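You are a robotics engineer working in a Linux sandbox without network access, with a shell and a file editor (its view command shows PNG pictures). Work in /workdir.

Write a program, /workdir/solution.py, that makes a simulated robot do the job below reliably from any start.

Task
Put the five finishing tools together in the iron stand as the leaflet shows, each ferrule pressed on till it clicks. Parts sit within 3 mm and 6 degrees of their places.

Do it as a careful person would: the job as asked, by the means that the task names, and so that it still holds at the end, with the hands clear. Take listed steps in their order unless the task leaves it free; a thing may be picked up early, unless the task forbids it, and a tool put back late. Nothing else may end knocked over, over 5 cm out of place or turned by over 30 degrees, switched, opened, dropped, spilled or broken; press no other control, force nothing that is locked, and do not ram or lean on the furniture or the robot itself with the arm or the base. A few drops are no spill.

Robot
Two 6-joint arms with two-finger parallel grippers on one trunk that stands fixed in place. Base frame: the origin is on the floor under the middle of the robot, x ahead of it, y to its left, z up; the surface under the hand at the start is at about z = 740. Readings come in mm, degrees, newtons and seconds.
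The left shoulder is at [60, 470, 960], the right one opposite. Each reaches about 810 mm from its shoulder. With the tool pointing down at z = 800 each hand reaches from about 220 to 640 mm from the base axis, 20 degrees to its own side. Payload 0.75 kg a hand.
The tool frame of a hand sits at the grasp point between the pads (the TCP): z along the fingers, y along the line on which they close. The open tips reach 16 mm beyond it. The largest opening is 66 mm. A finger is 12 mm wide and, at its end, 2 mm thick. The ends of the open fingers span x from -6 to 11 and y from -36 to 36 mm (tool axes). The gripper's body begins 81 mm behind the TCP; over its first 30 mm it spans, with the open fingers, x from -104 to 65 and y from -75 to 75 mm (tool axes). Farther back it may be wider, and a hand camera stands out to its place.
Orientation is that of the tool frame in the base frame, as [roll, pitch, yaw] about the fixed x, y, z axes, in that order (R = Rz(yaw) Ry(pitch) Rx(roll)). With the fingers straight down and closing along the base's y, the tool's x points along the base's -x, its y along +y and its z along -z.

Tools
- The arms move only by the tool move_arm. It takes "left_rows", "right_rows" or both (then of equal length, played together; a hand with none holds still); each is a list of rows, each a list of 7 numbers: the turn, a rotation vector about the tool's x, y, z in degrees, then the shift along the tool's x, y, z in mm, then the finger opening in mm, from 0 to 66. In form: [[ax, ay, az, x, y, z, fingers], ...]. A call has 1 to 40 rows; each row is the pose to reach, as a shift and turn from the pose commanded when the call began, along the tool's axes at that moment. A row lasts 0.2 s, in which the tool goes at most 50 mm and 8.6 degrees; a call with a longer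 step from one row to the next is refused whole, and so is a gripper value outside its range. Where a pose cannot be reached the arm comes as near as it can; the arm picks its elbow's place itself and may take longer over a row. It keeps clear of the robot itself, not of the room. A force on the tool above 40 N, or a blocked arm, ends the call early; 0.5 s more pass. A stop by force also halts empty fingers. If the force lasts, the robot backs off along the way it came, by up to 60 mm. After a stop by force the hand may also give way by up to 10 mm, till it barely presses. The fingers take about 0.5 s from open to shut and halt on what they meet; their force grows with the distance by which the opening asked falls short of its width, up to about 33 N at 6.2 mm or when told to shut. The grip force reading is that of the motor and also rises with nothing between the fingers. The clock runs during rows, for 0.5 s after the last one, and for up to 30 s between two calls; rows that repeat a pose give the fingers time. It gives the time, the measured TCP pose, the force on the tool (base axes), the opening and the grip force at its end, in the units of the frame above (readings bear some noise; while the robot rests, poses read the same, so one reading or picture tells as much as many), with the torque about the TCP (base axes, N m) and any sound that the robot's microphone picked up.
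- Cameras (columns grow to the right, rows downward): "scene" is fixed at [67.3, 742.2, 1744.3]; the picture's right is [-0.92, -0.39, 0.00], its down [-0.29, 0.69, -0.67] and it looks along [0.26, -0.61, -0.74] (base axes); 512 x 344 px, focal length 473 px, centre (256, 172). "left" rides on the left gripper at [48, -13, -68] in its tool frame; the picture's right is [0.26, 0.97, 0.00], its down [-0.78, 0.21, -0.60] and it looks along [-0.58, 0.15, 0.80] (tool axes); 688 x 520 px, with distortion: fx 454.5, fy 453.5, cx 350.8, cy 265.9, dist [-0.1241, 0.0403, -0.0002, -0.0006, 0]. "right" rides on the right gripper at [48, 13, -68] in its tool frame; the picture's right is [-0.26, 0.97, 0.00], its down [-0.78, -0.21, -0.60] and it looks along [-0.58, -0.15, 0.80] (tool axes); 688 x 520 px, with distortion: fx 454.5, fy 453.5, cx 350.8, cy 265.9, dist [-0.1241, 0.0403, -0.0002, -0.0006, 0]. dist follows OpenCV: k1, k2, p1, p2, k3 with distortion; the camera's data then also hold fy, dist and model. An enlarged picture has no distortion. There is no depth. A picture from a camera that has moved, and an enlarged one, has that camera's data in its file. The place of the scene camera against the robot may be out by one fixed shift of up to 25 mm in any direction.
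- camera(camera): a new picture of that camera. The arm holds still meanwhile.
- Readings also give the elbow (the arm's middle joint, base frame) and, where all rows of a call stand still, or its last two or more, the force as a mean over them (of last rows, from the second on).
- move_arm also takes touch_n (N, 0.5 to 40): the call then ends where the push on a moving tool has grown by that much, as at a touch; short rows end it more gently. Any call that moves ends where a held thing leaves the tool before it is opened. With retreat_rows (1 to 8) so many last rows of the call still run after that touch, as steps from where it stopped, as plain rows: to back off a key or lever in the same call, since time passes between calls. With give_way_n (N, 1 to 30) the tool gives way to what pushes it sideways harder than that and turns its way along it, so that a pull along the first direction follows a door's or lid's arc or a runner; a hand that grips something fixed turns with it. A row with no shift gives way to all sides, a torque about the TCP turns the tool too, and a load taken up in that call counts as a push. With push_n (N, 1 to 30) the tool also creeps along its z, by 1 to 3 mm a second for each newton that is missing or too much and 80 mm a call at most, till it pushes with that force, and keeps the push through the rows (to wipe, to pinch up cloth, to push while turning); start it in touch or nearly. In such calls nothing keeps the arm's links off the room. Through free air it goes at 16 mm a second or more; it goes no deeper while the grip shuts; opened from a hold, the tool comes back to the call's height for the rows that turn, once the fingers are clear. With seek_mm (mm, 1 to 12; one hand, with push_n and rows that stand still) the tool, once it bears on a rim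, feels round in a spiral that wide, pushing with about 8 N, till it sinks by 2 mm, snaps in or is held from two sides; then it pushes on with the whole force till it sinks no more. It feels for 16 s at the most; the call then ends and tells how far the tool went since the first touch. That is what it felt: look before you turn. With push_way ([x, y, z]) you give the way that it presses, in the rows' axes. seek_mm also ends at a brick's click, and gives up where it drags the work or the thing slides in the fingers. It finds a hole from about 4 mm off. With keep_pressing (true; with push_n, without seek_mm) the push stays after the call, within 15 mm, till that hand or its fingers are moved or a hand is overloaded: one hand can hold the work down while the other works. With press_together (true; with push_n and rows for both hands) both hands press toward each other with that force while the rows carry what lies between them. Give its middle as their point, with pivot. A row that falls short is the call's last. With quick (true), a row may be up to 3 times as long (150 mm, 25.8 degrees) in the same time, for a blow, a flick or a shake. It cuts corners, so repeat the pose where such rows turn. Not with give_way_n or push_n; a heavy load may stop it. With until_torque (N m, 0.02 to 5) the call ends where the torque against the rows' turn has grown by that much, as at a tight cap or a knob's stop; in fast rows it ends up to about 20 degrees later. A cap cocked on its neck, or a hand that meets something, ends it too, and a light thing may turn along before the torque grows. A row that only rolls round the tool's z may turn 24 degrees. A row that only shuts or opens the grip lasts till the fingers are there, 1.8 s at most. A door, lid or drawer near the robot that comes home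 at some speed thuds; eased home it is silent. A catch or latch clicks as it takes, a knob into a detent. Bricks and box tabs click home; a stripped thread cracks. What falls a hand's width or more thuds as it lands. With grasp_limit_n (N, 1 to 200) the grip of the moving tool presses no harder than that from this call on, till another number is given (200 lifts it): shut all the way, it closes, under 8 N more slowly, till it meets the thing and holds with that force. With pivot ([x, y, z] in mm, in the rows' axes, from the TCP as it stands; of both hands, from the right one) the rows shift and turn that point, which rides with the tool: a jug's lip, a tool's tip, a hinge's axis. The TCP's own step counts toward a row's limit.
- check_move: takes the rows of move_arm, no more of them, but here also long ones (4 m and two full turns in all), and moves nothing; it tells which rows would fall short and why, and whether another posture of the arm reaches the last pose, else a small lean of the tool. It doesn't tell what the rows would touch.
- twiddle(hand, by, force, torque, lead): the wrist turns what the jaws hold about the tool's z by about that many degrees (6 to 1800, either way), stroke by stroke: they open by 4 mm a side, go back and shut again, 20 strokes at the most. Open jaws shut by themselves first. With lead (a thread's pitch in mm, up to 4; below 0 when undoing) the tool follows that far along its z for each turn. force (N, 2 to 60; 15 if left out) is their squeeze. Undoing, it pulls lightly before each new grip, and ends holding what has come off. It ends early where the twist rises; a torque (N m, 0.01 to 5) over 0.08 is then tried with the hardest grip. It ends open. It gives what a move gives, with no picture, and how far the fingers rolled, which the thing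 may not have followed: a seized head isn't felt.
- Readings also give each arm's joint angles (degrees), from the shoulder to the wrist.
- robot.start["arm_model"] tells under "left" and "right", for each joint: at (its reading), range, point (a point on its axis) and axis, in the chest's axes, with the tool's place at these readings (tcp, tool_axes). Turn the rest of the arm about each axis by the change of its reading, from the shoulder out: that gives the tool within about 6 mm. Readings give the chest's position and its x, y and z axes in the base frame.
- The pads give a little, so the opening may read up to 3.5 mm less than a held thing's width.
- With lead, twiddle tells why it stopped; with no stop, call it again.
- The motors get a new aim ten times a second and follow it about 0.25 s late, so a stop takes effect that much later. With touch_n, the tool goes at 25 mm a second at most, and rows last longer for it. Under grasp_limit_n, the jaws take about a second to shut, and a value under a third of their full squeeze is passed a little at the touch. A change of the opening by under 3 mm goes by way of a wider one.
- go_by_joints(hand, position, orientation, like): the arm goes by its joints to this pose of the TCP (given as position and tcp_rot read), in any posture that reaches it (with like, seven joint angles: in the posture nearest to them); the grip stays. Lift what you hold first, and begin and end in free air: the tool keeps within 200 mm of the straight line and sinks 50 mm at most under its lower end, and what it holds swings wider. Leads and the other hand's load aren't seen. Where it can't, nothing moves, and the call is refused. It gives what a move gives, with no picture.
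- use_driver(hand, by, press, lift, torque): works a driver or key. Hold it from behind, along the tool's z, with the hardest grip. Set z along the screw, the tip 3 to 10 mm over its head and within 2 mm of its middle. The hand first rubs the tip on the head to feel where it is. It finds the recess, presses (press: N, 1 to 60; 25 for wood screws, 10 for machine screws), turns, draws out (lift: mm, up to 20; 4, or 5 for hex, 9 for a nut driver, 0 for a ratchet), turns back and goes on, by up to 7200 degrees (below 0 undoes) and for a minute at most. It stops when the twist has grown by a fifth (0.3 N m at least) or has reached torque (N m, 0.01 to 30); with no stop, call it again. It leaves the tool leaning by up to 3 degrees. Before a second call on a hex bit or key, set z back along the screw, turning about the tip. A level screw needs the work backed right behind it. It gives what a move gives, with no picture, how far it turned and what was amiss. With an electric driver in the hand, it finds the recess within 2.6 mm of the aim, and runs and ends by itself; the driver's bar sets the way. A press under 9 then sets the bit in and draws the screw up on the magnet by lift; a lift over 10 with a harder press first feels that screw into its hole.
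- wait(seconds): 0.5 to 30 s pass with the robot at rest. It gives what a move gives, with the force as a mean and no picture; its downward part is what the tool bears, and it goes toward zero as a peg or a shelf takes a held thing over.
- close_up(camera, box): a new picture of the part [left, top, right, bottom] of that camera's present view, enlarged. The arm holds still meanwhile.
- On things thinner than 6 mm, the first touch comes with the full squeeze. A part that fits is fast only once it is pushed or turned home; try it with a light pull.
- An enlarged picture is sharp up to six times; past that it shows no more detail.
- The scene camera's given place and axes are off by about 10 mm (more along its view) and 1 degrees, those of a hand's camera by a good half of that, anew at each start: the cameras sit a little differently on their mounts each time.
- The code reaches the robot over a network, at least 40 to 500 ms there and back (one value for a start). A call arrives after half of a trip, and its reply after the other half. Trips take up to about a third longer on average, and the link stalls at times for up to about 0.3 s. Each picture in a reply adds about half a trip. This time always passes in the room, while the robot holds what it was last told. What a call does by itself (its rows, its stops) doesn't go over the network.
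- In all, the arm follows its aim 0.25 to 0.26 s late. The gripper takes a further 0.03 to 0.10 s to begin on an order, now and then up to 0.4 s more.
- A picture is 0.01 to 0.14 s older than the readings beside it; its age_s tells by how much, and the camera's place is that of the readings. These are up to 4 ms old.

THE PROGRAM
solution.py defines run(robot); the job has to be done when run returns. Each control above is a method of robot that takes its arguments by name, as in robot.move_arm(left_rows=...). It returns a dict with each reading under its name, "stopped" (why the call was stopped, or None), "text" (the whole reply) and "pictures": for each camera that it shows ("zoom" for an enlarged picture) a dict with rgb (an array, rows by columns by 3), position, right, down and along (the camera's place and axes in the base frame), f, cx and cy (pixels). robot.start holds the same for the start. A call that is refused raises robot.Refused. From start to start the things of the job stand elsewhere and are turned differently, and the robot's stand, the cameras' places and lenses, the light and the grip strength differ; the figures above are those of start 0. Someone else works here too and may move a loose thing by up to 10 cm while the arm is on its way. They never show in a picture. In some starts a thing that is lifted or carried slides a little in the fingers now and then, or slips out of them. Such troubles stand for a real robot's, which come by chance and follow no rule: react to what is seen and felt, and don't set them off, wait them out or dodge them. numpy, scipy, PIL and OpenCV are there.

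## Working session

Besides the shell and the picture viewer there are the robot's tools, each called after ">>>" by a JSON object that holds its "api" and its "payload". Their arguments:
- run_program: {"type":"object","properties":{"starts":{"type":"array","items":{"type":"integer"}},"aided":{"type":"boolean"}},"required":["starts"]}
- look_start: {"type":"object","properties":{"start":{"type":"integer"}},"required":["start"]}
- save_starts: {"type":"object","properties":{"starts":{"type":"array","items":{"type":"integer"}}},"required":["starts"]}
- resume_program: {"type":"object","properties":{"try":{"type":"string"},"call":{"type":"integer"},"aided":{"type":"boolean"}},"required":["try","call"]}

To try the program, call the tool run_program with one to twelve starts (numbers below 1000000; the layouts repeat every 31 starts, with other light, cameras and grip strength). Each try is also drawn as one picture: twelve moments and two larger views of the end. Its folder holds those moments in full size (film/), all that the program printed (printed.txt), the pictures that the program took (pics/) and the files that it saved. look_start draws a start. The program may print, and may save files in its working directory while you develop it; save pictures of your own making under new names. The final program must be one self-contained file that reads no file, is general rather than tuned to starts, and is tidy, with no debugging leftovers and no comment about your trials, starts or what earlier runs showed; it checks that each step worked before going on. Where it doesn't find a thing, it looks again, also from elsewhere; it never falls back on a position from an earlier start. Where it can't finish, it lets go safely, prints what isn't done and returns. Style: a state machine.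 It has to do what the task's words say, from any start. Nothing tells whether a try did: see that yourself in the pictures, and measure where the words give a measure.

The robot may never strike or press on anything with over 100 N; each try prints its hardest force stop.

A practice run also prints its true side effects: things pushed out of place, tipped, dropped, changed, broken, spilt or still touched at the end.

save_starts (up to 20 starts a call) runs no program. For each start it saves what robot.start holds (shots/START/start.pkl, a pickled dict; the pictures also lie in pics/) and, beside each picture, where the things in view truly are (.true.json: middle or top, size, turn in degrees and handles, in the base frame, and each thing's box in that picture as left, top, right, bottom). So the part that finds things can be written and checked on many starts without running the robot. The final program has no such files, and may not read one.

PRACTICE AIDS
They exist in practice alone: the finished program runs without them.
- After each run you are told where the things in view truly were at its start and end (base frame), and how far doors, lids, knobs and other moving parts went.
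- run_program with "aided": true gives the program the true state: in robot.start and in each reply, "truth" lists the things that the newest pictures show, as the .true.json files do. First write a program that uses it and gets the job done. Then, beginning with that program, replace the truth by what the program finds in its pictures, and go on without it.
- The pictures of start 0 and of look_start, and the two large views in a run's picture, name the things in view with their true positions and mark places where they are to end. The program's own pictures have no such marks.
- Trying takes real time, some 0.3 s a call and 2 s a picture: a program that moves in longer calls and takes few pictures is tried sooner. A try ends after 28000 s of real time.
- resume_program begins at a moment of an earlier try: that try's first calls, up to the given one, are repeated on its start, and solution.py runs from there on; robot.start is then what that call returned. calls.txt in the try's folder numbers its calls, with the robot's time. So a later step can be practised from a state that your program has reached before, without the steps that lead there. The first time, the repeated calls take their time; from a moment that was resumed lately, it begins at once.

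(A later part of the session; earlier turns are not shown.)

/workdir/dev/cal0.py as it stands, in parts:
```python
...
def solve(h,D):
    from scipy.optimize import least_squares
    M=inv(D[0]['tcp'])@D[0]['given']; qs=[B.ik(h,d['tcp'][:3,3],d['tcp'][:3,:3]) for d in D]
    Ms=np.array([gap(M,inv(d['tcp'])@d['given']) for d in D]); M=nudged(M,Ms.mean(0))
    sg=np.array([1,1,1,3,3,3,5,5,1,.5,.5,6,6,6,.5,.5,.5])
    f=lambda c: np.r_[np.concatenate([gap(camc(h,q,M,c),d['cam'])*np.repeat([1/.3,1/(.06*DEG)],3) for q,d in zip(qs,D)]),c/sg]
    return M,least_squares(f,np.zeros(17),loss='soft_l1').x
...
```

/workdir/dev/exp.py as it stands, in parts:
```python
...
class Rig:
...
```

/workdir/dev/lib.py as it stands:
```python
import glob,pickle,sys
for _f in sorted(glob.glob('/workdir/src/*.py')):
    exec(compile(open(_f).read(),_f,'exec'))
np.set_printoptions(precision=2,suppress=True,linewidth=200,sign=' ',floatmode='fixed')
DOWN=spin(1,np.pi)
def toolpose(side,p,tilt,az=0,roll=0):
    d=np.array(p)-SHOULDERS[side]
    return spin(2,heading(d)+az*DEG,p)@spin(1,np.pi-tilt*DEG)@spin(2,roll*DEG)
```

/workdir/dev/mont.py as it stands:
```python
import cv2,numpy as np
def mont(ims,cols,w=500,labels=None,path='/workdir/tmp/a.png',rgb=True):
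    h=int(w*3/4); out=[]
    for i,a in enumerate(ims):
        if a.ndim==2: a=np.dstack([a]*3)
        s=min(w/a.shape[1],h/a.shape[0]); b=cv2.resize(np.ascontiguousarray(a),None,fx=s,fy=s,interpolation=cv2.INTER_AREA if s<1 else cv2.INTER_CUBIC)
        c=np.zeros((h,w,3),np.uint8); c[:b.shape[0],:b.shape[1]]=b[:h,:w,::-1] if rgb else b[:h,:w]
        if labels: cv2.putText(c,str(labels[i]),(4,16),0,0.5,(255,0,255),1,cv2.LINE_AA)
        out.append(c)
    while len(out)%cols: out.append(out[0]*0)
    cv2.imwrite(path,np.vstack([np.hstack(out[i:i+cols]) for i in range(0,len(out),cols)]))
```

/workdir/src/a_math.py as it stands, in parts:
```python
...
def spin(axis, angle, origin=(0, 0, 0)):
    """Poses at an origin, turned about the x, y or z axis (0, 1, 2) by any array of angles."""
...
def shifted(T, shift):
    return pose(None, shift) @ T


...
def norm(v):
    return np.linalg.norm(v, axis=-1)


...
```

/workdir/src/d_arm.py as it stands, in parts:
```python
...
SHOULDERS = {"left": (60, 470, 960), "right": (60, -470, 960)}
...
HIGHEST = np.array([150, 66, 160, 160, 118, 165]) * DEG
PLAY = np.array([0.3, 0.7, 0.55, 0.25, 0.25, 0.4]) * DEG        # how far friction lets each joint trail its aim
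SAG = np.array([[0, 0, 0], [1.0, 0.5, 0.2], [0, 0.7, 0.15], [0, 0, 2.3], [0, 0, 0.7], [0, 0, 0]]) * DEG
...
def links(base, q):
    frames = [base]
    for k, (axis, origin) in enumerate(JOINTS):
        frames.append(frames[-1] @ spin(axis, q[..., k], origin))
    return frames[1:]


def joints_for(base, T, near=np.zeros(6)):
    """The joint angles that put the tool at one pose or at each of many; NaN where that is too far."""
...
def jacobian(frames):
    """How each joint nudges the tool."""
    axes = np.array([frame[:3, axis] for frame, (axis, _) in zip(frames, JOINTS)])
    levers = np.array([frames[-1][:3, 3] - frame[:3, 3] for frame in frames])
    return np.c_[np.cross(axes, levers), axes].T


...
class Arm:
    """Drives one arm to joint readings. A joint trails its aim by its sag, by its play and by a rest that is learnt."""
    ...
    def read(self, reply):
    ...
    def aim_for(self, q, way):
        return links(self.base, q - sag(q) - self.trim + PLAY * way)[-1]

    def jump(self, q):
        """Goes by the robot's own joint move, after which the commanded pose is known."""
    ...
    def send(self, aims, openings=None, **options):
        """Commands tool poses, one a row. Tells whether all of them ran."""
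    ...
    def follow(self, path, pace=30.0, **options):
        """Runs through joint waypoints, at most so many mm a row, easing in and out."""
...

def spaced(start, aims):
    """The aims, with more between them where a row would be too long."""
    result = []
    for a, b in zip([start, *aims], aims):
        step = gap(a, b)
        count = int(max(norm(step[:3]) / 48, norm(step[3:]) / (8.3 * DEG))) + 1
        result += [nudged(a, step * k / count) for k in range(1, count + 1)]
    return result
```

```bash
cd /workdir; cut -c1-110 runs/012_start0/printed.txt | head -42; python3 - <<'E'
import sys; sys.path.insert(0,'dev')
from mont import *; import pickle
pics,log=pickle.load(open('runs/012_start0/out.pkl','rb'))
pics=pics[:2]+pics[5:6]+pics[9:]
mont([p['pic']['rgb'] for p in pics],4,w=480,labels=[p['tag'] for p in pics])
E
```

```text
[ 1.50  0.00  0.00] [ 0.78  1.79  1.66  1.81  3.02  0.46]
  z101 [510.55 -74.01 861.16] [  2.59  -0.57 102.35   0.17   0.33  -0.55] F [-0.20  0.80  4.60] w 17.8 33.0
  z98 [510.82 -73.19 858.11] [ 2.86  0.25 99.30 -0.11 -0.23  0.20] F [ 3.80  1.80  4.00] w 17.8 32.8
  z95 [511.47 -70.85 858.15] [ 3.51  2.58 99.34  0.74 -0.82 -0.12] F [ 7.40  6.40  6.80] w 17.8 33.4
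  z93 [508.91 -71.52 858.08] [ 0.95  1.92 99.26  0.30 -0.06  0.10] F [-3.40 -3.80  6.30] w 17.8 32.8
[-1.50  0.00  0.00] [ 1.18  0.98  0.55  1.48  1.04  1.70]
  z101 [506.53 -73.35 861.22] [ -1.42   0.08 102.41   0.12  -0.12   0.02] F [ 0.50 -0.10  3.70] w 17.8 33.0
  z98 [506.40 -73.24 858.00] [-1.56  0.20 99.18  0.09 -0.10  0.03] F [-0.20 -1.30  4.10] w 17.8 32.6
  z95 [507.48 -72.12 857.93] [-0.48  1.32 99.12  0.49 -0.55  0.02] F [ 3.70  2.90  5.50] w 17.8 32.6
  z93 [507.84 -72.44 857.48] [-0.11  1.00 98.67  0.24 -0.75 -0.08] F [ 0.40 -0.70  6.20] w 17.8 32.9
[ 0.00  1.50  0.00] [ 1.52  0.52  0.78  0.76  1.01  0.84]
  z101 [508.02 -72.82 859.79] [  0.07   0.61 100.97  -0.17  -0.20  -0.08] F [-2.00 -3.20  2.10] w 17.8 33.2
  z98 [508.92 -70.68 858.40] [ 0.96  2.75 99.58  0.34 -0.12  0.17] F [-11.70  -9.10   2.30] w 17.8 32.5
  z95 [510.91 -71.43 857.76] [ 2.95  2.00 98.95  0.48 -0.79  0.11] F [ 7.60  7.30  7.00] w 17.8 33.3
  z93 [508.31 -71.63 857.79] [ 0.36  1.81 98.98  0.05 -0.38 -0.10] F [-4.80 -4.90  5.30] w 17.8 33.3
[ 0.00 -1.50  0.00] [ 1.19  0.95  1.40  2.06  2.58  1.81]
  z101 [508.62 -76.19 859.13] [  0.66  -2.76 100.31  -0.12  -0.08   0.06] F [-1.20 -0.60  3.50] w 17.8 32.6
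  z98 [508.49 -74.20 858.13] [ 0.53 -0.76 99.32  0.36 -0.24 -0.38] F [-1.30 -2.80  4.70] w 17.8 33.2
  z95 [508.59 -73.50 858.04] [ 0.63 -0.06 99.23  0.44 -0.47  0.20] F [ 1.10  0.10  6.90] w 17.8 33.0
  z93 [508.97 -73.37 858.07] [ 1.01  0.06 99.26  0.58 -0.78  0.24] F [-3.00 -2.90  6.90] w 17.8 32.5
[ 3  0  0] [ 0.36]
  z101 [511.43 -73.24 859.08] [  3.47   0.19 100.27   0.34  -0.01  -0.15] F [ 0.50  0.70  4.20] w 17.8 33.2
  z98 [511.92 -72.74 858.10] [ 3.97  0.69 99.29  0.25 -0.43 -0.21] F [ 2.90  1.30  5.00] w 17.8 32.3
  z95 [510.71 -72.40 857.88] [ 2.75  1.03 99.06  0.26 -0.10 -0.11] F [-1.10 -2.50  4.90] w 17.8 32.5
  z93 [511.59 -70.71 858.11] [ 3.63  2.72 99.30  0.74 -0.47  0.00] F [ 1.00 -0.10  7.80] w 17.8 32.7
[-3  0  0] [ 1.42  1.09  0.65  0.35]
  z101 [504.88 -73.84 859.34] [ -3.08  -0.41 100.53   0.23   0.50  -0.43] F [-2.30 -0.90  2.30] w 17.8 33.1
  z98 [505.79 -73.03 857.95] [-2.17  0.40 99.13 -0.24 -0.36  0.28] F [-0.30 -0.30  3.70] w 17.8 33.2
  z95 [506.87 -72.24 857.72] [-1.08  1.20 98.90  0.33 -0.53  0.34] F [ 1.70  2.40  6.40] w 17.8 32.9
  z93 [508.44 -71.40 857.66] [ 0.48  2.04 98.85  0.92 -0.91 -0.38] F [ 3.90  3.90  7.90] w 17.8 32.5
[ 0  3  0] [ 0.72  0.17  0.22  1.04  1.41  2.27]
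  z101 [508.48 -69.76 862.12] [  0.52   3.68 103.31   0.33  -0.26   0.12] F [-9.20 -8.40  1.80] w 17.8 32.5
  z98 [507.20 -70.95 858.23] [-0.76  2.49 99.42  0.05 -0.30  0.05] F [ 0.00  0.00  3.80] w 17.8 32.9
  z95 [509.18 -68.75 858.13] [ 1.22  4.69 99.32  0.42 -0.60  0.23] F [-10.40  -9.00   2.60] w 17.8 33.8
  z93 [510.27 -68.80 857.66] [ 2.31  4.64 98.84  0.76 -0.79 -0.20] F [-4.00 -4.20  7.10] w 17.8 32.4
[ 0 -3  0] [ 0.18  0.33]
  z101 [507.72 -76.59 859.99] [ -0.24  -3.15 101.18   0.02   0.01   0.04] F [-3.00 -3.00  2.60] w 17.8 32.8
  z98 [508.03 -75.89 858.00] [ 0.07 -2.46 99.18  0.12 -0.08  0.04] F [ 1.20 -0.20  4.00] w 17.8 33.1
  z95 [508.90 -74.99 858.14] [ 0.94 -1.56 99.33  0.38 -0.36 -0.01] F [ 2.10  1.50  4.80] w 17.8 32.9
  z93 [509.47 -73.51 857.99] [ 1.51 -0.07 99.17  0.57 -0.94 -0.07] F [ 0.00 -0.70  6.70] w 17.8 33.1
z100 [507.49 -72.94 859.31] [ -0.46   0.50 100.50   0.02  -0.23   0.00] F [ 0.00 -1.40  2.50] w 17.8 33.3
z96 [507.32 -72.47 856.69] [-0.64  0.96 97.88  0.12 -0.25  0.27] F [ 0.10  0.80  2.90] w 17.8 33.0
```

View /workdir/tmp/a.png

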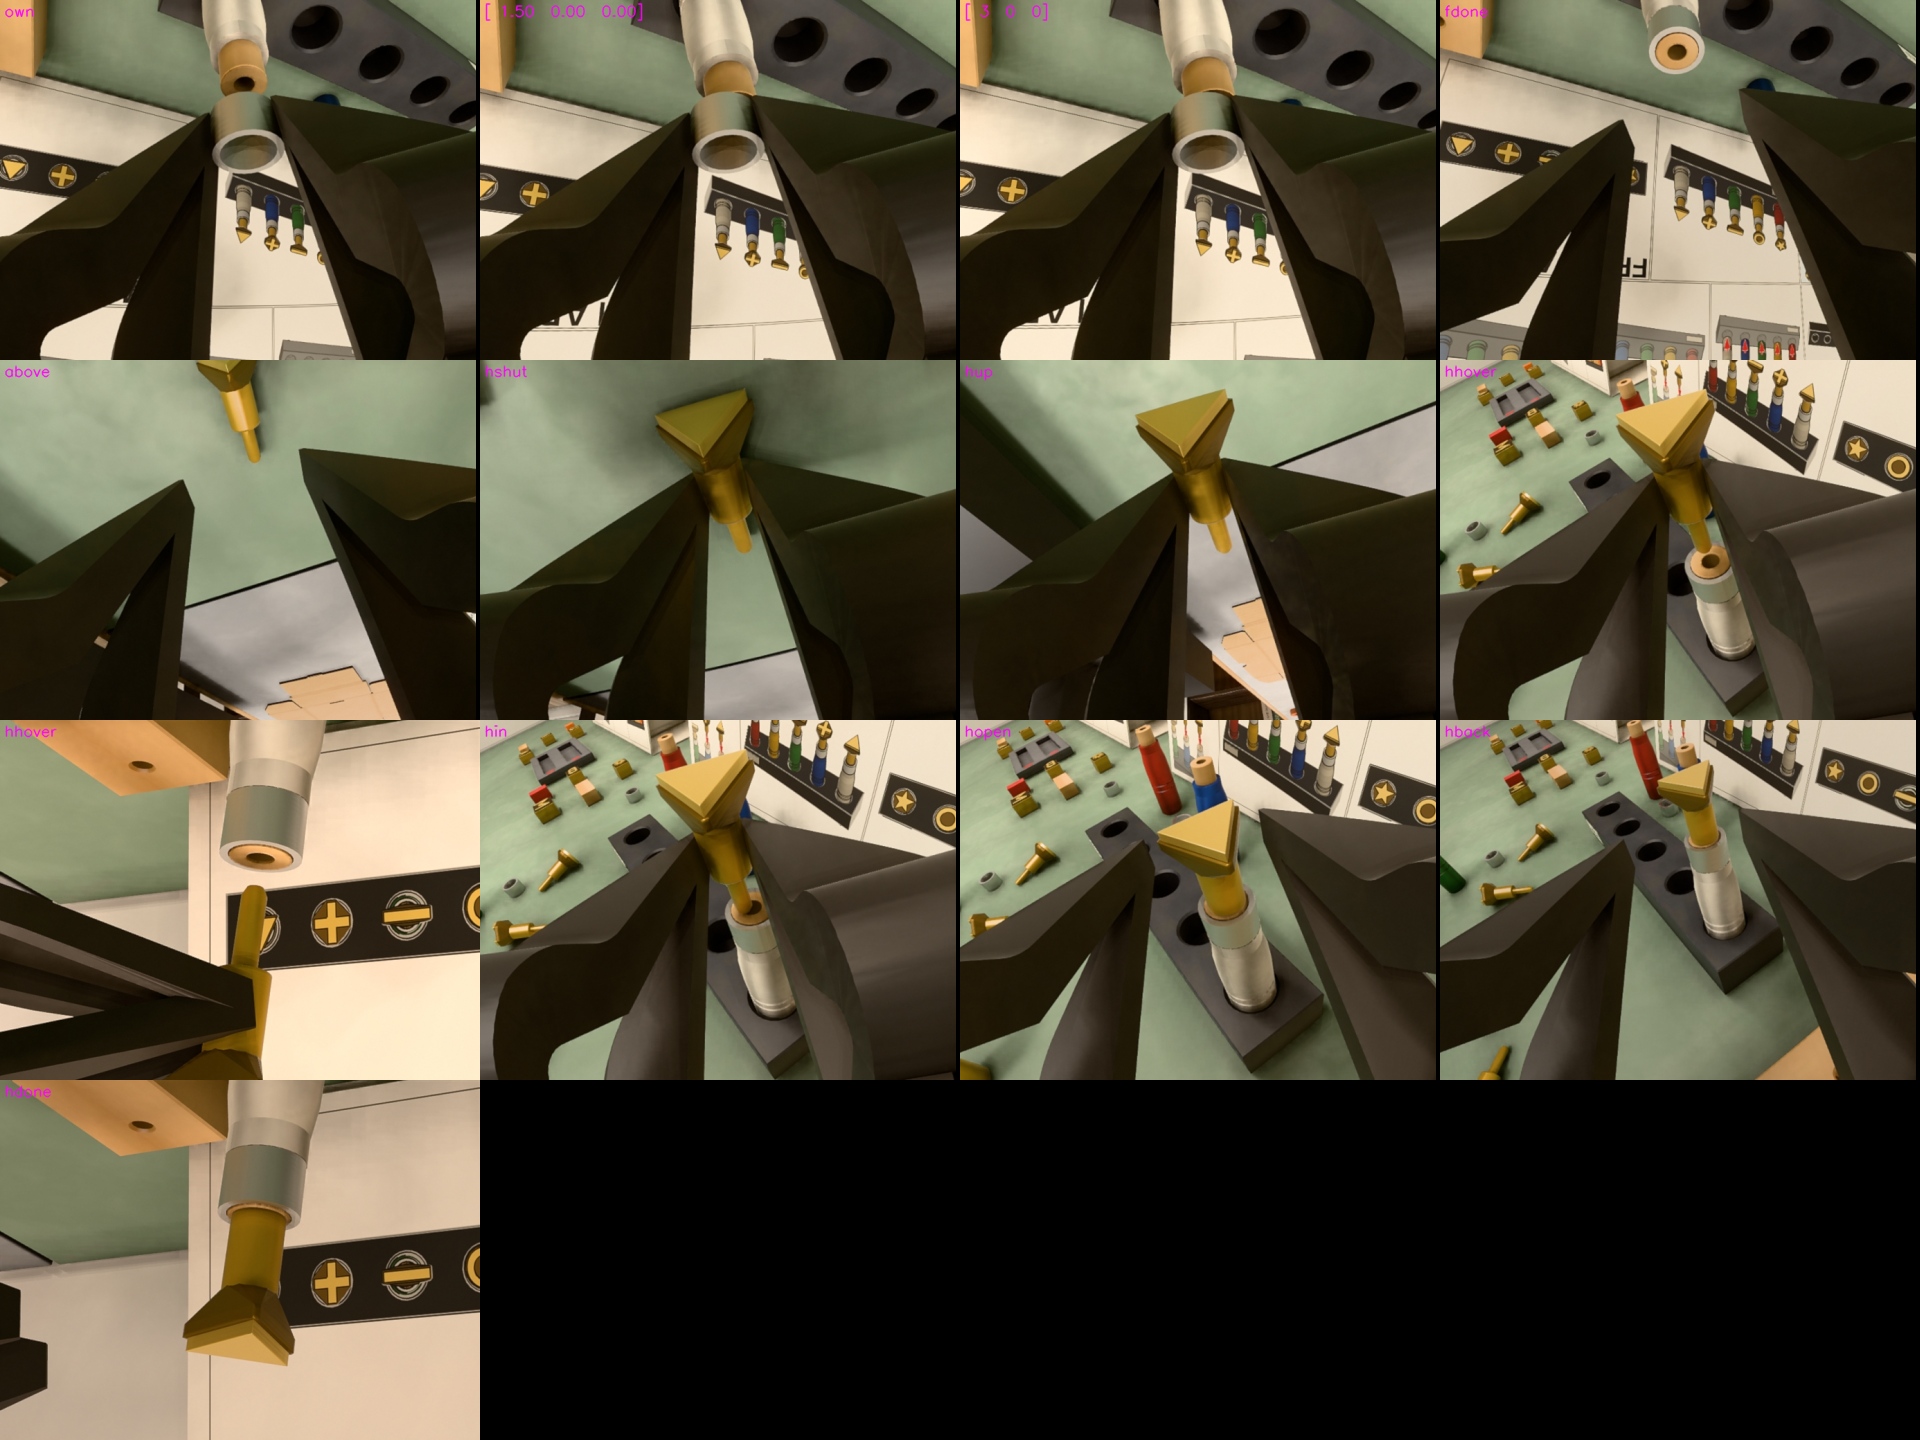

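```bash
cd /workdir
cat > solution.py <<'E'
import sys; sys.path.insert(0,'/workdir/dev')
from exp import *
def run(robot):
    R=Rig(robot); h='right'; A=R.arms[h]; out={}
    R.arms['left'].jump(joints_for(R.arms['left'].base,toolpose('left',[300,330,1050],0)))
    q0=joints_for(A.base,toolpose(h,[500,-70,940],22))
    for mode in ('one','three','touch','joints','zero','big'):
        A.jump(q0); A.send([links(A.base,q0+2*DEG)[-1]]*2); L=[]
        for k in range(1,21):
            u=q0+(2+{'zero':0,'big':.5}.get(mode,.1)*k)*DEG; T=links(A.base,u)[-1]
            if mode in('one','zero','big'): A.send([T])
            if mode=='three': A.send([T]*4)
            if mode=='touch': A.send([T],touch_n=30)
            if mode=='joints':
                A.read(robot.go_by_joints(hand=h,position=T[:3,3].tolist(),orientation=Rotation.from_matrix(T[:3,:3]).as_euler('xyz',degrees=True).tolist())); A.aim=T
            L.append(np.r_[(A.q-u)/DEG,gap(T,links(A.base,A.q)[-1])[:3],A.force])
        L=np.array(L); out[mode]=L; print(mode,L[3:].mean(0),'\n   sd',L[3:].std(0),'\n   sd diff',np.diff(L[3:],axis=0).std(0)/1.41)
    pickle.dump(out,open('out.pkl','wb'))
E
```

```text
(no output)
```

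>>> {"api": "run_program", "payload": {"starts": [0]}}

```text
start 0: the program crashed; ended at 3 s after 3 calls; force stops 0; side effects: none; picture: runs/013_start0/film.png
truly, at the start (base frame, mm): iron tool stand middle [510.0, 30.0, 757.0], turned -90.0 degrees; red handle middle [580.0, 164.0, 785.0], turned -111.0 degrees; star head middle [327.0, -52.0, 749.0], turned -35.0 degrees; yellow handle middle [334.0, -1.0, 785.0], turned -89.0 degrees; ring head middle [419.0, 197.0, 748.0], turned 107.0 degrees; green handle middle [312.0, 218.0, 785.0], turned -180.0 degrees; bar head middle [287.0, -138.0, 746.0], turned 52.0 degrees; blue handle middle [572.0, 49.0, 785.0], turned 55.0 degrees; cross head middle [377.0, 131.0, 748.0], turned -113.0 degrees; white handle middle [420.0, 28.0, 785.0], turned 95.0 degrees; triangle head middle [342.0, -215.0, 750.0], turned 169.0 degrees; ferrule middle [398.0, 68.0, 747.0], turned 90.0 degrees; ferrule middle [570.0, 117.0, 747.0], turned -118.0 degrees; ferrule middle [547.0, 274.0, 747.0], turned 27.0 degrees; ferrule middle [369.0, 219.0, 747.0], turned -4.0 degrees; ferrule middle [415.0, -51.0, 747.0], turned -62.0 degrees
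truly, at the end (base frame, mm): iron tool stand middle [510.0, 30.0, 757.0], turned -90.0 degrees; red handle middle [580.0, 164.0, 785.0], turned -111.0 degrees; star head middle [327.0, -52.0, 749.0], turned -35.0 degrees; yellow handle middle [334.0, -1.0, 785.0], turned -89.0 degrees; ring head middle [419.0, 197.0, 748.0], turned 107.0 degrees; green handle middle [312.0, 218.0, 785.0], turned -180.0 degrees; bar head middle [287.0, -138.0, 746.0], turned 52.0 degrees; blue handle middle [572.0, 49.0, 785.0], turned 55.0 degrees; cross head middle [377.0, 131.0, 748.0], turned -113.0 degrees; white handle middle [420.0, 28.0, 785.0], turned 95.0 degrees; triangle head middle [342.0, -215.0, 750.0], turned 169.0 degrees; ferrule middle [398.0, 68.0, 747.0], turned 90.0 degrees; ferrule middle [570.0, 117.0, 747.0], turned -118.0 degrees; ferrule middle [547.0, 274.0, 747.0], turned 27.0 degrees; ferrule middle [369.0, 219.0, 747.0], turned -4.0 degrees; ferrule middle [415.0, -51.0, 747.0], turned -62.0 degrees
Traceback (most recent call last):
  File "solution.py", line 8, in run
    A.jump(q0); A.send([links(A.base,q0+2*DEG)[-1]]*2); L=[]
                ~~~~~~^^^^^^^^^^^^^^^^^^^^^^^^^^^^^^^^
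  File "/workdir/src/d_arm.py", line 100, in send
    reply = self.robot.move_arm(**{f"{self.side}_rows": np.round(rows, 4).tolist()}, **options)
Refused: row 1 steps farther than a row can; nothing moved
```

```bash
cd /workdir; sed -i 's/A.send(\[links(A.base,q0+2\*DEG)\[-1\]\]\*2)/A.send(spaced(A.aim,[links(A.base,q0+2*DEG)[-1]]*2))/' solution.py; grep -c spaced solution.py
```

```text
1
```

>>> {"api": "run_program", "payload": {"starts": [0]}}

```text
start 0: the program ran to its end; ended at 118 s after 133 calls; force stops 0; side effects: none; picture: runs/014_start0/film.png
truly, at the start (base frame, mm): iron tool stand middle [510.0, 30.0, 757.0], turned -90.0 degrees; red handle middle [580.0, 164.0, 785.0], turned -111.0 degrees; star head middle [327.0, -52.0, 749.0], turned -35.0 degrees; yellow handle middle [334.0, -1.0, 785.0], turned -89.0 degrees; ring head middle [419.0, 197.0, 748.0], turned 107.0 degrees; green handle middle [312.0, 218.0, 785.0], turned -180.0 degrees; bar head middle [287.0, -138.0, 746.0], turned 52.0 degrees; blue handle middle [572.0, 49.0, 785.0], turned 55.0 degrees; cross head middle [377.0, 131.0, 748.0], turned -113.0 degrees; white handle middle [420.0, 28.0, 785.0], turned 95.0 degrees; triangle head middle [342.0, -215.0, 750.0], turned 169.0 degrees; ferrule middle [398.0, 68.0, 747.0], turned 90.0 degrees; ferrule middle [570.0, 117.0, 747.0], turned -118.0 degrees; ferrule middle [547.0, 274.0, 747.0], turned 27.0 degrees; ferrule middle [369.0, 219.0, 747.0], turned -4.0 degrees; ferrule middle [415.0, -51.0, 747.0], turned -62.0 degrees
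truly, at the end (base frame, mm): iron tool stand middle [510.0, 30.0, 757.0], turned -90.0 degrees; red handle middle [580.0, 164.0, 785.0], turned -111.0 degrees; star head middle [327.0, -52.0, 749.0], turned -35.0 degrees; yellow handle middle [334.0, -1.0, 785.0], turned -89.0 degrees; ring head middle [419.0, 197.0, 748.0], turned 107.0 degrees; green handle middle [312.0, 218.0, 785.0], turned -180.0 degrees; bar head middle [287.0, -138.0, 746.0], turned 52.0 degrees; blue handle middle [572.0, 49.0, 785.0], turned 55.0 degrees; cross head middle [377.0, 131.0, 748.0], turned -113.0 degrees; white handle middle [420.0, 28.0, 785.0], turned 95.0 degrees; triangle head middle [342.0, -215.0, 750.0], turned 169.0 degrees; ferrule middle [398.0, 68.0, 747.0], turned 90.0 degrees; ferrule middle [570.0, 117.0, 747.0], turned -118.0 degrees; ferrule middle [547.0, 274.0, 747.0], turned 27.0 degrees; ferrule middle [369.0, 219.0, 747.0], turned -4.0 degrees; ferrule middle [415.0, -51.0, 747.0], turned -62.0 degrees
one [-0.28  0.43  0.49 -0.14  0.04 -0.11  0.12 -4.42 -7.15 -1.32 -1.87  2.24] 
   sd [ 0.05  0.14  0.17  0.12  0.21  0.06  0.41  0.73  1.12  3.61  3.48  0.88] 
   sd diff [ 0.05  0.11  0.09  0.13  0.21  0.06  0.48  0.69  1.06  4.41  4.05  0.90]
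three [-0.25  0.58  0.38 -0.22  0.11 -0.12  0.10 -4.32 -8.02 -2.55 -3.54  1.94] 
   sd [ 0.06  0.08  0.16  0.08  0.19  0.11  0.77  0.71  0.98  3.22  3.29  0.89] 
   sd diff [ 0.04  0.05  0.11  0.07  0.17  0.04  0.35  0.59  0.54  3.32  3.61  0.72]
touch [-0.27  0.36  0.50 -0.12  0.02 -0.13  0.08 -4.18 -6.46 -1.26 -2.39  2.34] 
   sd [ 0.05  0.14  0.22  0.14  0.23  0.12  0.50  0.60  0.72  2.76  3.03  1.04] 
   sd diff [ 0.05  0.07  0.05  0.04  0.17  0.04  0.39  0.66  0.77  2.68  3.03  1.03]
joints [-0.31  0.53  0.43 -0.08 -0.06 -0.31  0.54 -4.13 -7.69 -1.26 -2.30  2.38] 
   sd [ 0.04  0.08  0.09  0.08  0.16  0.06  0.58  0.41  0.94  3.35  3.33  1.07] 
   sd diff [ 0.03  0.08  0.08  0.07  0.18  0.04  0.55  0.35  0.76  3.42  3.57  1.01]
zero [-0.01  0.36  1.02 -0.00 -0.46 -0.08 -2.35 -2.53 -9.28 -1.07 -1.04  1.72] 
   sd [ 0.01  0.04  0.05  0.01  0.02  0.00  0.25  0.21  0.70  0.73  0.81  0.44] 
   sd diff [ 0.00  0.01  0.02  0.00  0.01  0.00  0.07  0.08  0.05  0.56  0.59  0.45]
big [-0.21  0.42  0.29 -0.18 -0.14 -0.25  0.49 -3.21 -5.26  0.11 -0.69  3.20] 
   sd [ 0.09  0.20  0.29  0.10  0.22  0.21  0.91  0.69  1.19  1.04  1.44  0.63] 
   sd diff [ 0.08  0.15  0.21  0.11  0.18  0.20  0.80  0.47  0.73  1.13  1.54  0.59]
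```

```bash
cd /workdir; python3 - <<'E'
import sys; sys.path.insert(0,'dev')
from lib import *
d=pickle.load(open('runs/014_start0/out.pkl','rb'))
for m in ('one','joints','big'):
    print(m); L=d[m]; st=.5 if m=='big' else .1
    print(np.c_[np.diff(L[:,:6],axis=0)+st,L[1:,:6],L[1:,9:]])
E
```

```text
one
[[ 0.03  0.00  0.11  0.01 -0.09  0.00 -0.23  0.37  0.53 -0.29  0.03 -0.09  3.90  1.70  2.80]
 [ 0.14  0.16  0.03  0.00  0.20  0.11 -0.19  0.44  0.46 -0.39  0.13 -0.08 -0.60 -1.80  2.80]
 [ 0.12  0.12 -0.00  0.10  0.22  0.09 -0.18  0.46  0.36 -0.39  0.25 -0.09 -3.00 -2.70  2.40]
 [-0.01  0.06  0.03  0.68 -0.00 -0.01 -0.29  0.42  0.29  0.19  0.14 -0.19  0.80  0.70  3.10]
 [ 0.15  0.11  0.17 -0.18  0.08  0.29 -0.24  0.42  0.36 -0.09  0.12 -0.01 -0.70 -2.80  2.80]
 [ 0.08  0.18  0.07  0.10  0.09  0.01 -0.26  0.51  0.33 -0.09  0.11 -0.10 -2.20 -3.30  2.30]
 [ 0.11  0.03  0.03  0.11  0.20  0.11 -0.25  0.44  0.26 -0.08  0.22 -0.08 -3.00 -4.10  1.90]
 [ 0.03  0.01  0.38  0.07 -0.11 -0.00 -0.32  0.35  0.55 -0.12  0.00 -0.19  3.30  1.50  2.50]
 [ 0.17  0.02  0.19  0.03  0.03  0.19 -0.25  0.27  0.63 -0.19 -0.07 -0.09  1.40  1.80  2.90]
 [ 0.13  0.02  0.33  0.11 -0.08  0.11 -0.22  0.19  0.86 -0.17 -0.25 -0.08  0.70  0.50  3.50]
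 [ 0.01  0.07  0.02  0.08  0.02 -0.00 -0.32  0.17  0.78 -0.20 -0.33 -0.18  1.40  1.70  2.80]
 [ 0.05  0.51 -0.06  0.31  0.66  0.09 -0.37  0.58  0.61  0.01  0.22 -0.19 -8.70 -8.10  0.50]
 [ 0.16  0.00  0.04 -0.01 -0.28  0.11 -0.31  0.48  0.56 -0.11 -0.15 -0.18 -0.10 -1.30  2.70]
 [ 0.10  0.02  0.00  0.01  0.19  0.20 -0.31  0.40  0.46 -0.20 -0.06 -0.08 -2.20 -1.80  2.30]
 [ 0.12 -0.03  0.28  0.09 -0.10  0.10 -0.29  0.27  0.64 -0.21 -0.26 -0.09  2.00  0.40  2.00]
 [ 0.03  0.50 -0.01  0.22  0.69  0.10 -0.37  0.67  0.53 -0.09  0.33 -0.09 -8.30 -8.40  0.10]
 [ 0.16  0.02  0.01  0.09 -0.20  0.10 -0.30  0.59  0.44 -0.10  0.02 -0.09  1.40 -0.30  2.30]
 [ 0.08  0.11  0.02  0.00  0.50  0.10 -0.32  0.60  0.36 -0.20  0.43 -0.09 -7.20 -8.10  1.10]
 [ 0.24  0.02  0.13 -0.00 -0.37  0.19 -0.18  0.52  0.39 -0.30 -0.04 -0.00  2.00  2.50  2.90]]
joints
[[ 0.12  0.01  0.11  0.09  0.40  0.12 -0.32  0.69  0.34  0.10  0.12 -0.29 -2.60 -3.40  1.90]
 [ 0.12 -0.01  0.32 -0.01 -0.27  0.18 -0.31  0.58  0.56 -0.02 -0.25 -0.20  4.40  2.30  2.80]
 [ 0.08  0.11  0.12  0.11  0.40  0.01 -0.32  0.59  0.58 -0.01  0.06 -0.29 -6.50 -7.20  1.00]
 [ 0.13 -0.00  0.09  0.10 -0.10  0.10 -0.29  0.48  0.57 -0.01 -0.15 -0.30 -3.50 -4.10  1.90]
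 [ 0.11  0.13  0.01  0.03  0.30  0.12 -0.29  0.51  0.48 -0.08  0.05 -0.28 -3.60 -4.70  2.40]
 [ 0.10  0.23 -0.03  0.10  0.36  0.09 -0.28  0.64  0.35 -0.08  0.31 -0.28 -7.80 -8.50 -0.30]
 [ 0.10 -0.02  0.27  0.07 -0.44  0.09 -0.29  0.52  0.52 -0.11 -0.23 -0.29  1.70  1.60  2.50]
 [ 0.11  0.06  0.02  0.10  0.26  0.10 -0.28  0.48  0.44 -0.11 -0.07 -0.30 -0.10 -1.30  1.90]
 [ 0.10  0.09 -0.03  0.01  0.07  0.10 -0.28  0.48  0.31 -0.19 -0.10 -0.30 -2.00 -2.50  2.80]
 [ 0.13 -0.01  0.32  0.11 -0.07  0.11 -0.25  0.37  0.53 -0.18 -0.27 -0.28  2.00  1.20  3.90]
 [ 0.03  0.42  0.00  0.38  0.59 -0.00 -0.32  0.69  0.43  0.10  0.22 -0.38 -6.20 -7.40  1.60]
 [ 0.03  0.02  0.15 -0.00 -0.27  0.08 -0.39  0.61  0.48 -0.00 -0.15 -0.40  4.00  2.90  2.20]
 [ 0.14  0.01  0.08  0.01  0.18  0.11 -0.35  0.52  0.46 -0.09 -0.08 -0.39  0.00 -1.20  2.90]
 [ 0.07  0.07 -0.01  0.09  0.10  0.09 -0.38  0.50  0.34 -0.10 -0.07 -0.40 -0.20 -2.40  4.50]
 [ 0.15  0.05  0.23  0.03  0.01  0.13 -0.33  0.45  0.47 -0.18 -0.17 -0.38  1.80  0.30  3.20]
 [ 0.15  0.11  0.01  0.07  0.05  0.28 -0.28  0.46  0.39 -0.20 -0.22 -0.19 -1.20 -1.80  2.40]
 [ 0.08  0.28  0.07  0.30  0.47  0.02 -0.31  0.63  0.35 -0.01  0.16 -0.28 -3.50 -5.40  1.70]
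 [ 0.10  0.04  0.01  0.00 -0.11  0.08 -0.31  0.57  0.27 -0.11 -0.05 -0.30  2.10  0.60  3.20]
 [ 0.15 -0.01  0.25  0.13 -0.03  0.12 -0.26  0.46  0.42 -0.08 -0.18 -0.28  1.60  0.80  2.60]]
big
[[ 0.36  0.48  0.20  0.43  0.37  0.30 -0.33  0.55  0.06 -0.07  0.01 -0.50  1.60  1.30  2.60]
 [ 0.47  0.60  0.43  0.59  0.52  0.31 -0.36  0.65 -0.01  0.01  0.03 -0.69  1.10  0.70  4.20]
 [ 0.67  0.70  0.11  0.29  0.95  1.20 -0.19  0.85 -0.40 -0.20  0.49  0.01  0.00 -0.40  3.20]
 [ 0.50  0.11  1.15  0.60  0.05  0.39 -0.19  0.46  0.25 -0.10  0.04 -0.10 -0.80 -1.30  3.00]
 [ 0.40  0.26  0.96  0.51  0.23  0.20 -0.28  0.22  0.70 -0.09 -0.23 -0.39 -1.30 -3.20  2.30]
 [ 0.37  0.56  0.42  0.58  0.35  0.19 -0.42  0.28  0.63 -0.00 -0.37 -0.70  1.20  0.50  3.20]
 [ 0.75  0.90  0.15  0.21  0.93  1.01 -0.17  0.68  0.28 -0.29  0.06 -0.19 -2.40 -4.10  3.80]
 [ 0.44  0.36  0.37  0.70  0.30  0.18 -0.24  0.54  0.15 -0.09 -0.14 -0.51  0.10 -0.50  3.10]
 [ 0.46  0.70  0.24  0.21  0.58  0.93 -0.28  0.74 -0.11 -0.39 -0.06 -0.08  1.20  0.10  3.00]
 [ 0.63  0.29  0.98  0.79  0.29  0.49 -0.15  0.54  0.37 -0.09 -0.27 -0.09 -0.80 -2.50  2.20]
 [ 0.61  0.19  0.69  0.39  0.50  0.58 -0.04  0.23  0.56 -0.20 -0.28 -0.01 -0.20 -0.40  2.70]
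 [ 0.44  0.42  0.60  0.41  0.53  0.23 -0.10  0.15  0.66 -0.29 -0.25 -0.28  1.20  0.40  3.70]
 [ 0.34  0.67  0.30  0.59  0.58  0.78 -0.26  0.32  0.46 -0.21 -0.16 -0.00  1.30  1.00  3.30]
 [ 0.67  0.38  0.56  0.43  0.47  0.43 -0.09  0.19  0.52 -0.28 -0.19 -0.07  0.80  0.60  3.60]
 [ 0.41  0.59  0.33  0.57  0.53  0.19 -0.18  0.28  0.35 -0.21 -0.16 -0.38  1.00 -0.10  4.00]
 [ 0.52  0.50  0.60  0.50  0.11  0.78 -0.15  0.28  0.46 -0.21 -0.56 -0.10  0.70  0.40  2.90]
 [ 0.42  0.76  0.10  0.62  1.08  0.30 -0.23  0.55  0.06 -0.09  0.02 -0.30 -0.40 -0.50  3.10]
 [ 0.47  0.45  0.49  0.51  0.40  0.22 -0.26  0.50  0.04 -0.08 -0.08 -0.58  1.00  0.50  2.50]
 [ 0.48  0.29  0.48  0.38  0.37  0.68 -0.28  0.29  0.02 -0.20 -0.20 -0.40 -0.70 -2.30  4.80]]
```

```bash
cd /workdir; cat > solution.py <<'E'
import sys; sys.path.insert(0,'/workdir/dev')
from exp import *
def run(robot):
    R=Rig(robot); h='right'; A=R.arms[h]; out={}
    R.arms['left'].jump(joints_for(R.arms['left'].base,toolpose('left',[300,330,1050],0)))
    T0=toolpose(h,[620,-470,940],22); q0=joints_for(A.base,T0)
    A.jump(joints_for(A.base,toolpose(h,[400,-400,1000],10))); A.jump(q0); A.read(robot.wait(seconds=30)); T0=A.aim
    for mode,d in (('z',0),('z',.002),('z',.03),('z',.1),('z',.3),('z',1),('z',2),('back',1),('slow',1),('roll',1),('grip',0)):
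        L=[]
        for k in range(10):
            s=(-1)**k
            if mode=='z': A.send([shifted(T0,[0,0,s*d/2])]*3)
            if mode=='back': A.send([shifted(T0,[0,0,1]),T0,T0,T0])
            if mode=='slow': A.send([shifted(T0,[0,0,s*x/2]) for x in np.linspace(-1,1,15)]+[shifted(T0,[0,0,s/2])]*2)
            if mode=='roll': A.send([T0@spin(2,s*d*DEG)]*3)
            if mode=='grip': A.send([A.aim]*3,50+10*s)
            L.append(np.r_[links(A.base,A.q)[-1][:3,3],A.reply[h+'_mean force']])
        L=np.array(L); out[mode,d]=L; print(mode,d,np.diff(L[1::2],axis=0).std(0)/1.41,L[:,3])
    pickle.dump(out,open('out.pkl','wb'))
E
```

```text
(no output)
```

>>> {"api": "run_program", "payload": {"starts": [0]}}

```text
start 0: the program ran to its end; ended at 195 s after 114 calls; force stops 0; side effects: none; picture: runs/015_start0/film.png
truly, at the start (base frame, mm): iron tool stand middle [510.0, 30.0, 757.0], turned -90.0 degrees; red handle middle [580.0, 164.0, 785.0], turned -111.0 degrees; star head middle [327.0, -52.0, 749.0], turned -35.0 degrees; yellow handle middle [334.0, -1.0, 785.0], turned -89.0 degrees; ring head middle [419.0, 197.0, 748.0], turned 107.0 degrees; green handle middle [312.0, 218.0, 785.0], turned -180.0 degrees; bar head middle [287.0, -138.0, 746.0], turned 52.0 degrees; blue handle middle [572.0, 49.0, 785.0], turned 55.0 degrees; cross head middle [377.0, 131.0, 748.0], turned -113.0 degrees; white handle middle [420.0, 28.0, 785.0], turned 95.0 degrees; triangle head middle [342.0, -215.0, 750.0], turned 169.0 degrees; ferrule middle [398.0, 68.0, 747.0], turned 90.0 degrees; ferrule middle [570.0, 117.0, 747.0], turned -118.0 degrees; ferrule middle [547.0, 274.0, 747.0], turned 27.0 degrees; ferrule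 middle [369.0, 219.0, 747.0], turned -4.0 degrees; ferrule middle [415.0, -51.0, 747.0], turned -62.0 degrees
truly, at the end (base frame, mm): iron tool stand middle [510.0, 30.0, 757.0], turned -90.0 degrees; red handle middle [580.0, 164.0, 785.0], turned -111.0 degrees; star head middle [327.0, -52.0, 749.0], turned -35.0 degrees; yellow handle middle [334.0, -1.0, 785.0], turned -89.0 degrees; ring head middle [419.0, 197.0, 748.0], turned 107.0 degrees; green handle middle [312.0, 218.0, 785.0], turned -180.0 degrees; bar head middle [287.0, -138.0, 746.0], turned 52.0 degrees; blue handle middle [572.0, 49.0, 785.0], turned 55.0 degrees; cross head middle [377.0, 131.0, 748.0], turned -113.0 degrees; white handle middle [420.0, 28.0, 785.0], turned 95.0 degrees; triangle head middle [342.0, -215.0, 750.0], turned 169.0 degrees; ferrule middle [398.0, 68.0, 747.0], turned 90.0 degrees; ferrule middle [570.0, 117.0, 747.0], turned -118.0 degrees; ferrule middle [547.0, 274.0, 747.0], turned 27.0 degrees; ferrule middle [369.0, 219.0, 747.0], turned -4.0 degrees; ferrule middle [415.0, -51.0, 747.0], turned -62.0 degrees
z 0 [ 0.00  0.03  0.00  0.19  0.06  0.08] [-2.29 -2.30 -2.29 -1.84 -2.03 -2.08 -2.05 -1.97 -1.82 -2.13]
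z 0.002 [ 0.05  0.06  0.05  0.24  0.13  0.15] [-1.74 -1.93 -1.38 -1.74 -1.39 -1.23 -1.26 -1.62 -1.16 -1.31]
z 0.03 [ 0.00  0.00  0.03  0.12  0.02  0.13] [-1.35 -1.23 -1.07 -1.03 -1.05 -1.04 -0.92 -1.17 -1.25 -0.86]
z 0.1 [ 0.05  0.03  0.08  3.19  0.16  0.82] [-1.34 -0.87 -0.78 -0.73 -0.86 -7.91 -0.27 -3.46 -5.80 -0.32]
z 0.3 [ 0.16  0.00  0.11  4.11  0.11  1.28] [-1.22  1.95  0.29 -0.03  6.53  7.39  7.20 -1.49 -1.81 -1.70]
z 1 [ 0.16  0.05  0.08  4.41  0.33  1.17] [-1.60 -4.75 -6.90 -1.60 -1.38 -5.87 -5.64  2.27 -3.06 -5.48]
z 2 [ 0.17  0.08  0.08  2.13  0.15  0.49] [-5.82 -0.73 -1.46  3.74  1.69  3.48  1.82  0.12 -2.08  2.98]
back 1 [ 0.09  0.05  0.06  3.77  0.34  0.77] [-4.48 -0.42 -0.52 -0.75  2.09  1.93 -5.18 -7.55 -5.91 -3.29]
slow 1 [ 0.09  0.03  0.03  0.37  0.21  0.20] [ 0.41 -0.97  4.06 -0.04  0.26  2.16 -1.06  3.57  0.82  4.49]
roll 1 [ 0.65  0.18  0.28  4.14  0.20  0.75] [ 2.85  9.14 -5.33 -2.06 -2.21 -0.55 -6.56  3.06  3.91  4.31]
grip 0 [ 0.60  0.26  0.28  2.44  0.28  0.77] [ 3.28  0.92 -0.93  4.48  6.04  1.71 -0.47 -2.73  1.53  0.02]
```

```bash
cd /workdir
python3 - <<'E'
s=open('src/d_arm.py').read()
s=s.replace("PLAY = np.array([0.3, 0.7, 0.55, 0.25, 0.25, 0.4]) * DEG        # how far friction lets each joint trail its aim",
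"PLAY = np.array([0.3, 0.65, 0.55, 0.2, 0.2, 0.3]) * DEG         # how far friction lets each joint trail its aim\nSCATTER = np.array([0.09, 0.18, 0.3, 0.1, 0.2, 0.2]) * DEG      # how far a driven joint misses")
s=s.replace('''

def spaced(''','''
    def nudge(self, change):
        """Turns some joints a little; the others are aimed at the middle of their play, where they stay put."""
        goal = self.q + change
        self.way = np.sign(change)
        done = self.send(spaced(self.aim, [self.aim_for(goal, self.way)]))
        self.trim = np.clip(self.trim + 0.25 * (self.q - goal), -1.0 * DEG, 1.0 * DEG)
        return done


def cheapest_change(J, error):
    """The joint change that best removes a weighted error, counting the scatter of each joint that is driven."""
    options = []
    for chosen in itertools.product((0, 1), repeat=6):
        A = J * chosen
        change = np.linalg.solve(A.T @ A + np.eye(6) / (3 * DEG) ** 2, A.T @ error) * chosen
        options.append((norm(error - A @ change) ** 2 + ((A * SCATTER) ** 2).sum(), change))
    return min(options[1:], key=lambda option: option[0])[1]


def spaced(''')
open('src/d_arm.py','w').write(s)
E
cat > solution.py <<'E'
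import sys; sys.path.insert(0,'/workdir/dev')
from exp import *
def run(robot):
    arms={h:Arm(robot,h) for h in SHOULDERS}; out=[]; rng=np.random.default_rng(0)
    h='right'; A=arms[h]
    arms['left'].jump(joints_for(arms['left'].base,toolpose('left',[300,330,1050],0)))
    A.jump(joints_for(A.base,toolpose(h,[500,-100,940],22)))
    W=np.array([1/.3,1/.3,1/1.2,1/(1.2*DEG),1/(1.2*DEG),1/(2*DEG)])
    for p,tilt,az in (([500,-100,940],22,0),([500,20,930],45,0),([480,-70,930],80,20),([400,-200,930],0,0)):
        T0=toolpose(h,p,tilt,az); A.follow([joints_for(A.base,shifted(T0,[0,0,15]))]); print(A.q/DEG)
        for k in range(5):
            T=shifted(T0,rng.normal(0,2,3))
            A.follow([joints_for(A.base,shifted(T,[0,0,15]))]); A.follow([joints_for(A.base,shifted(T,[0,0,1]))],pace=8); errs=[]
            for i in range(15):
                F=links(A.base,A.q); e=gap(F[-1],T); errs.append(norm(e[:2]))
                if norm(e[:2])<.35 and abs(e[2])<1.2: break
                c=cheapest_change(jacobian(F)*W[:,None],e*W); q=A.q; A.nudge(c); out.append((q,c,A.q,A.trim,A.force))
            F=links(A.base,A.q); J=jacobian(F); c=np.array([0,.35*DEG,0,0,0,0]); tr=A.trim; q=A.q; A.nudge(c); A.trim=tr
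            d=gap(F[-1],links(A.base,A.q)[-1])
            print(np.array(errs),'drop',d[:3],(A.q-q)/DEG)
        print('trim',A.trim/DEG)
    pickle.dump(out,open('out.pkl','wb'))
E
```

```text
(no output)
```

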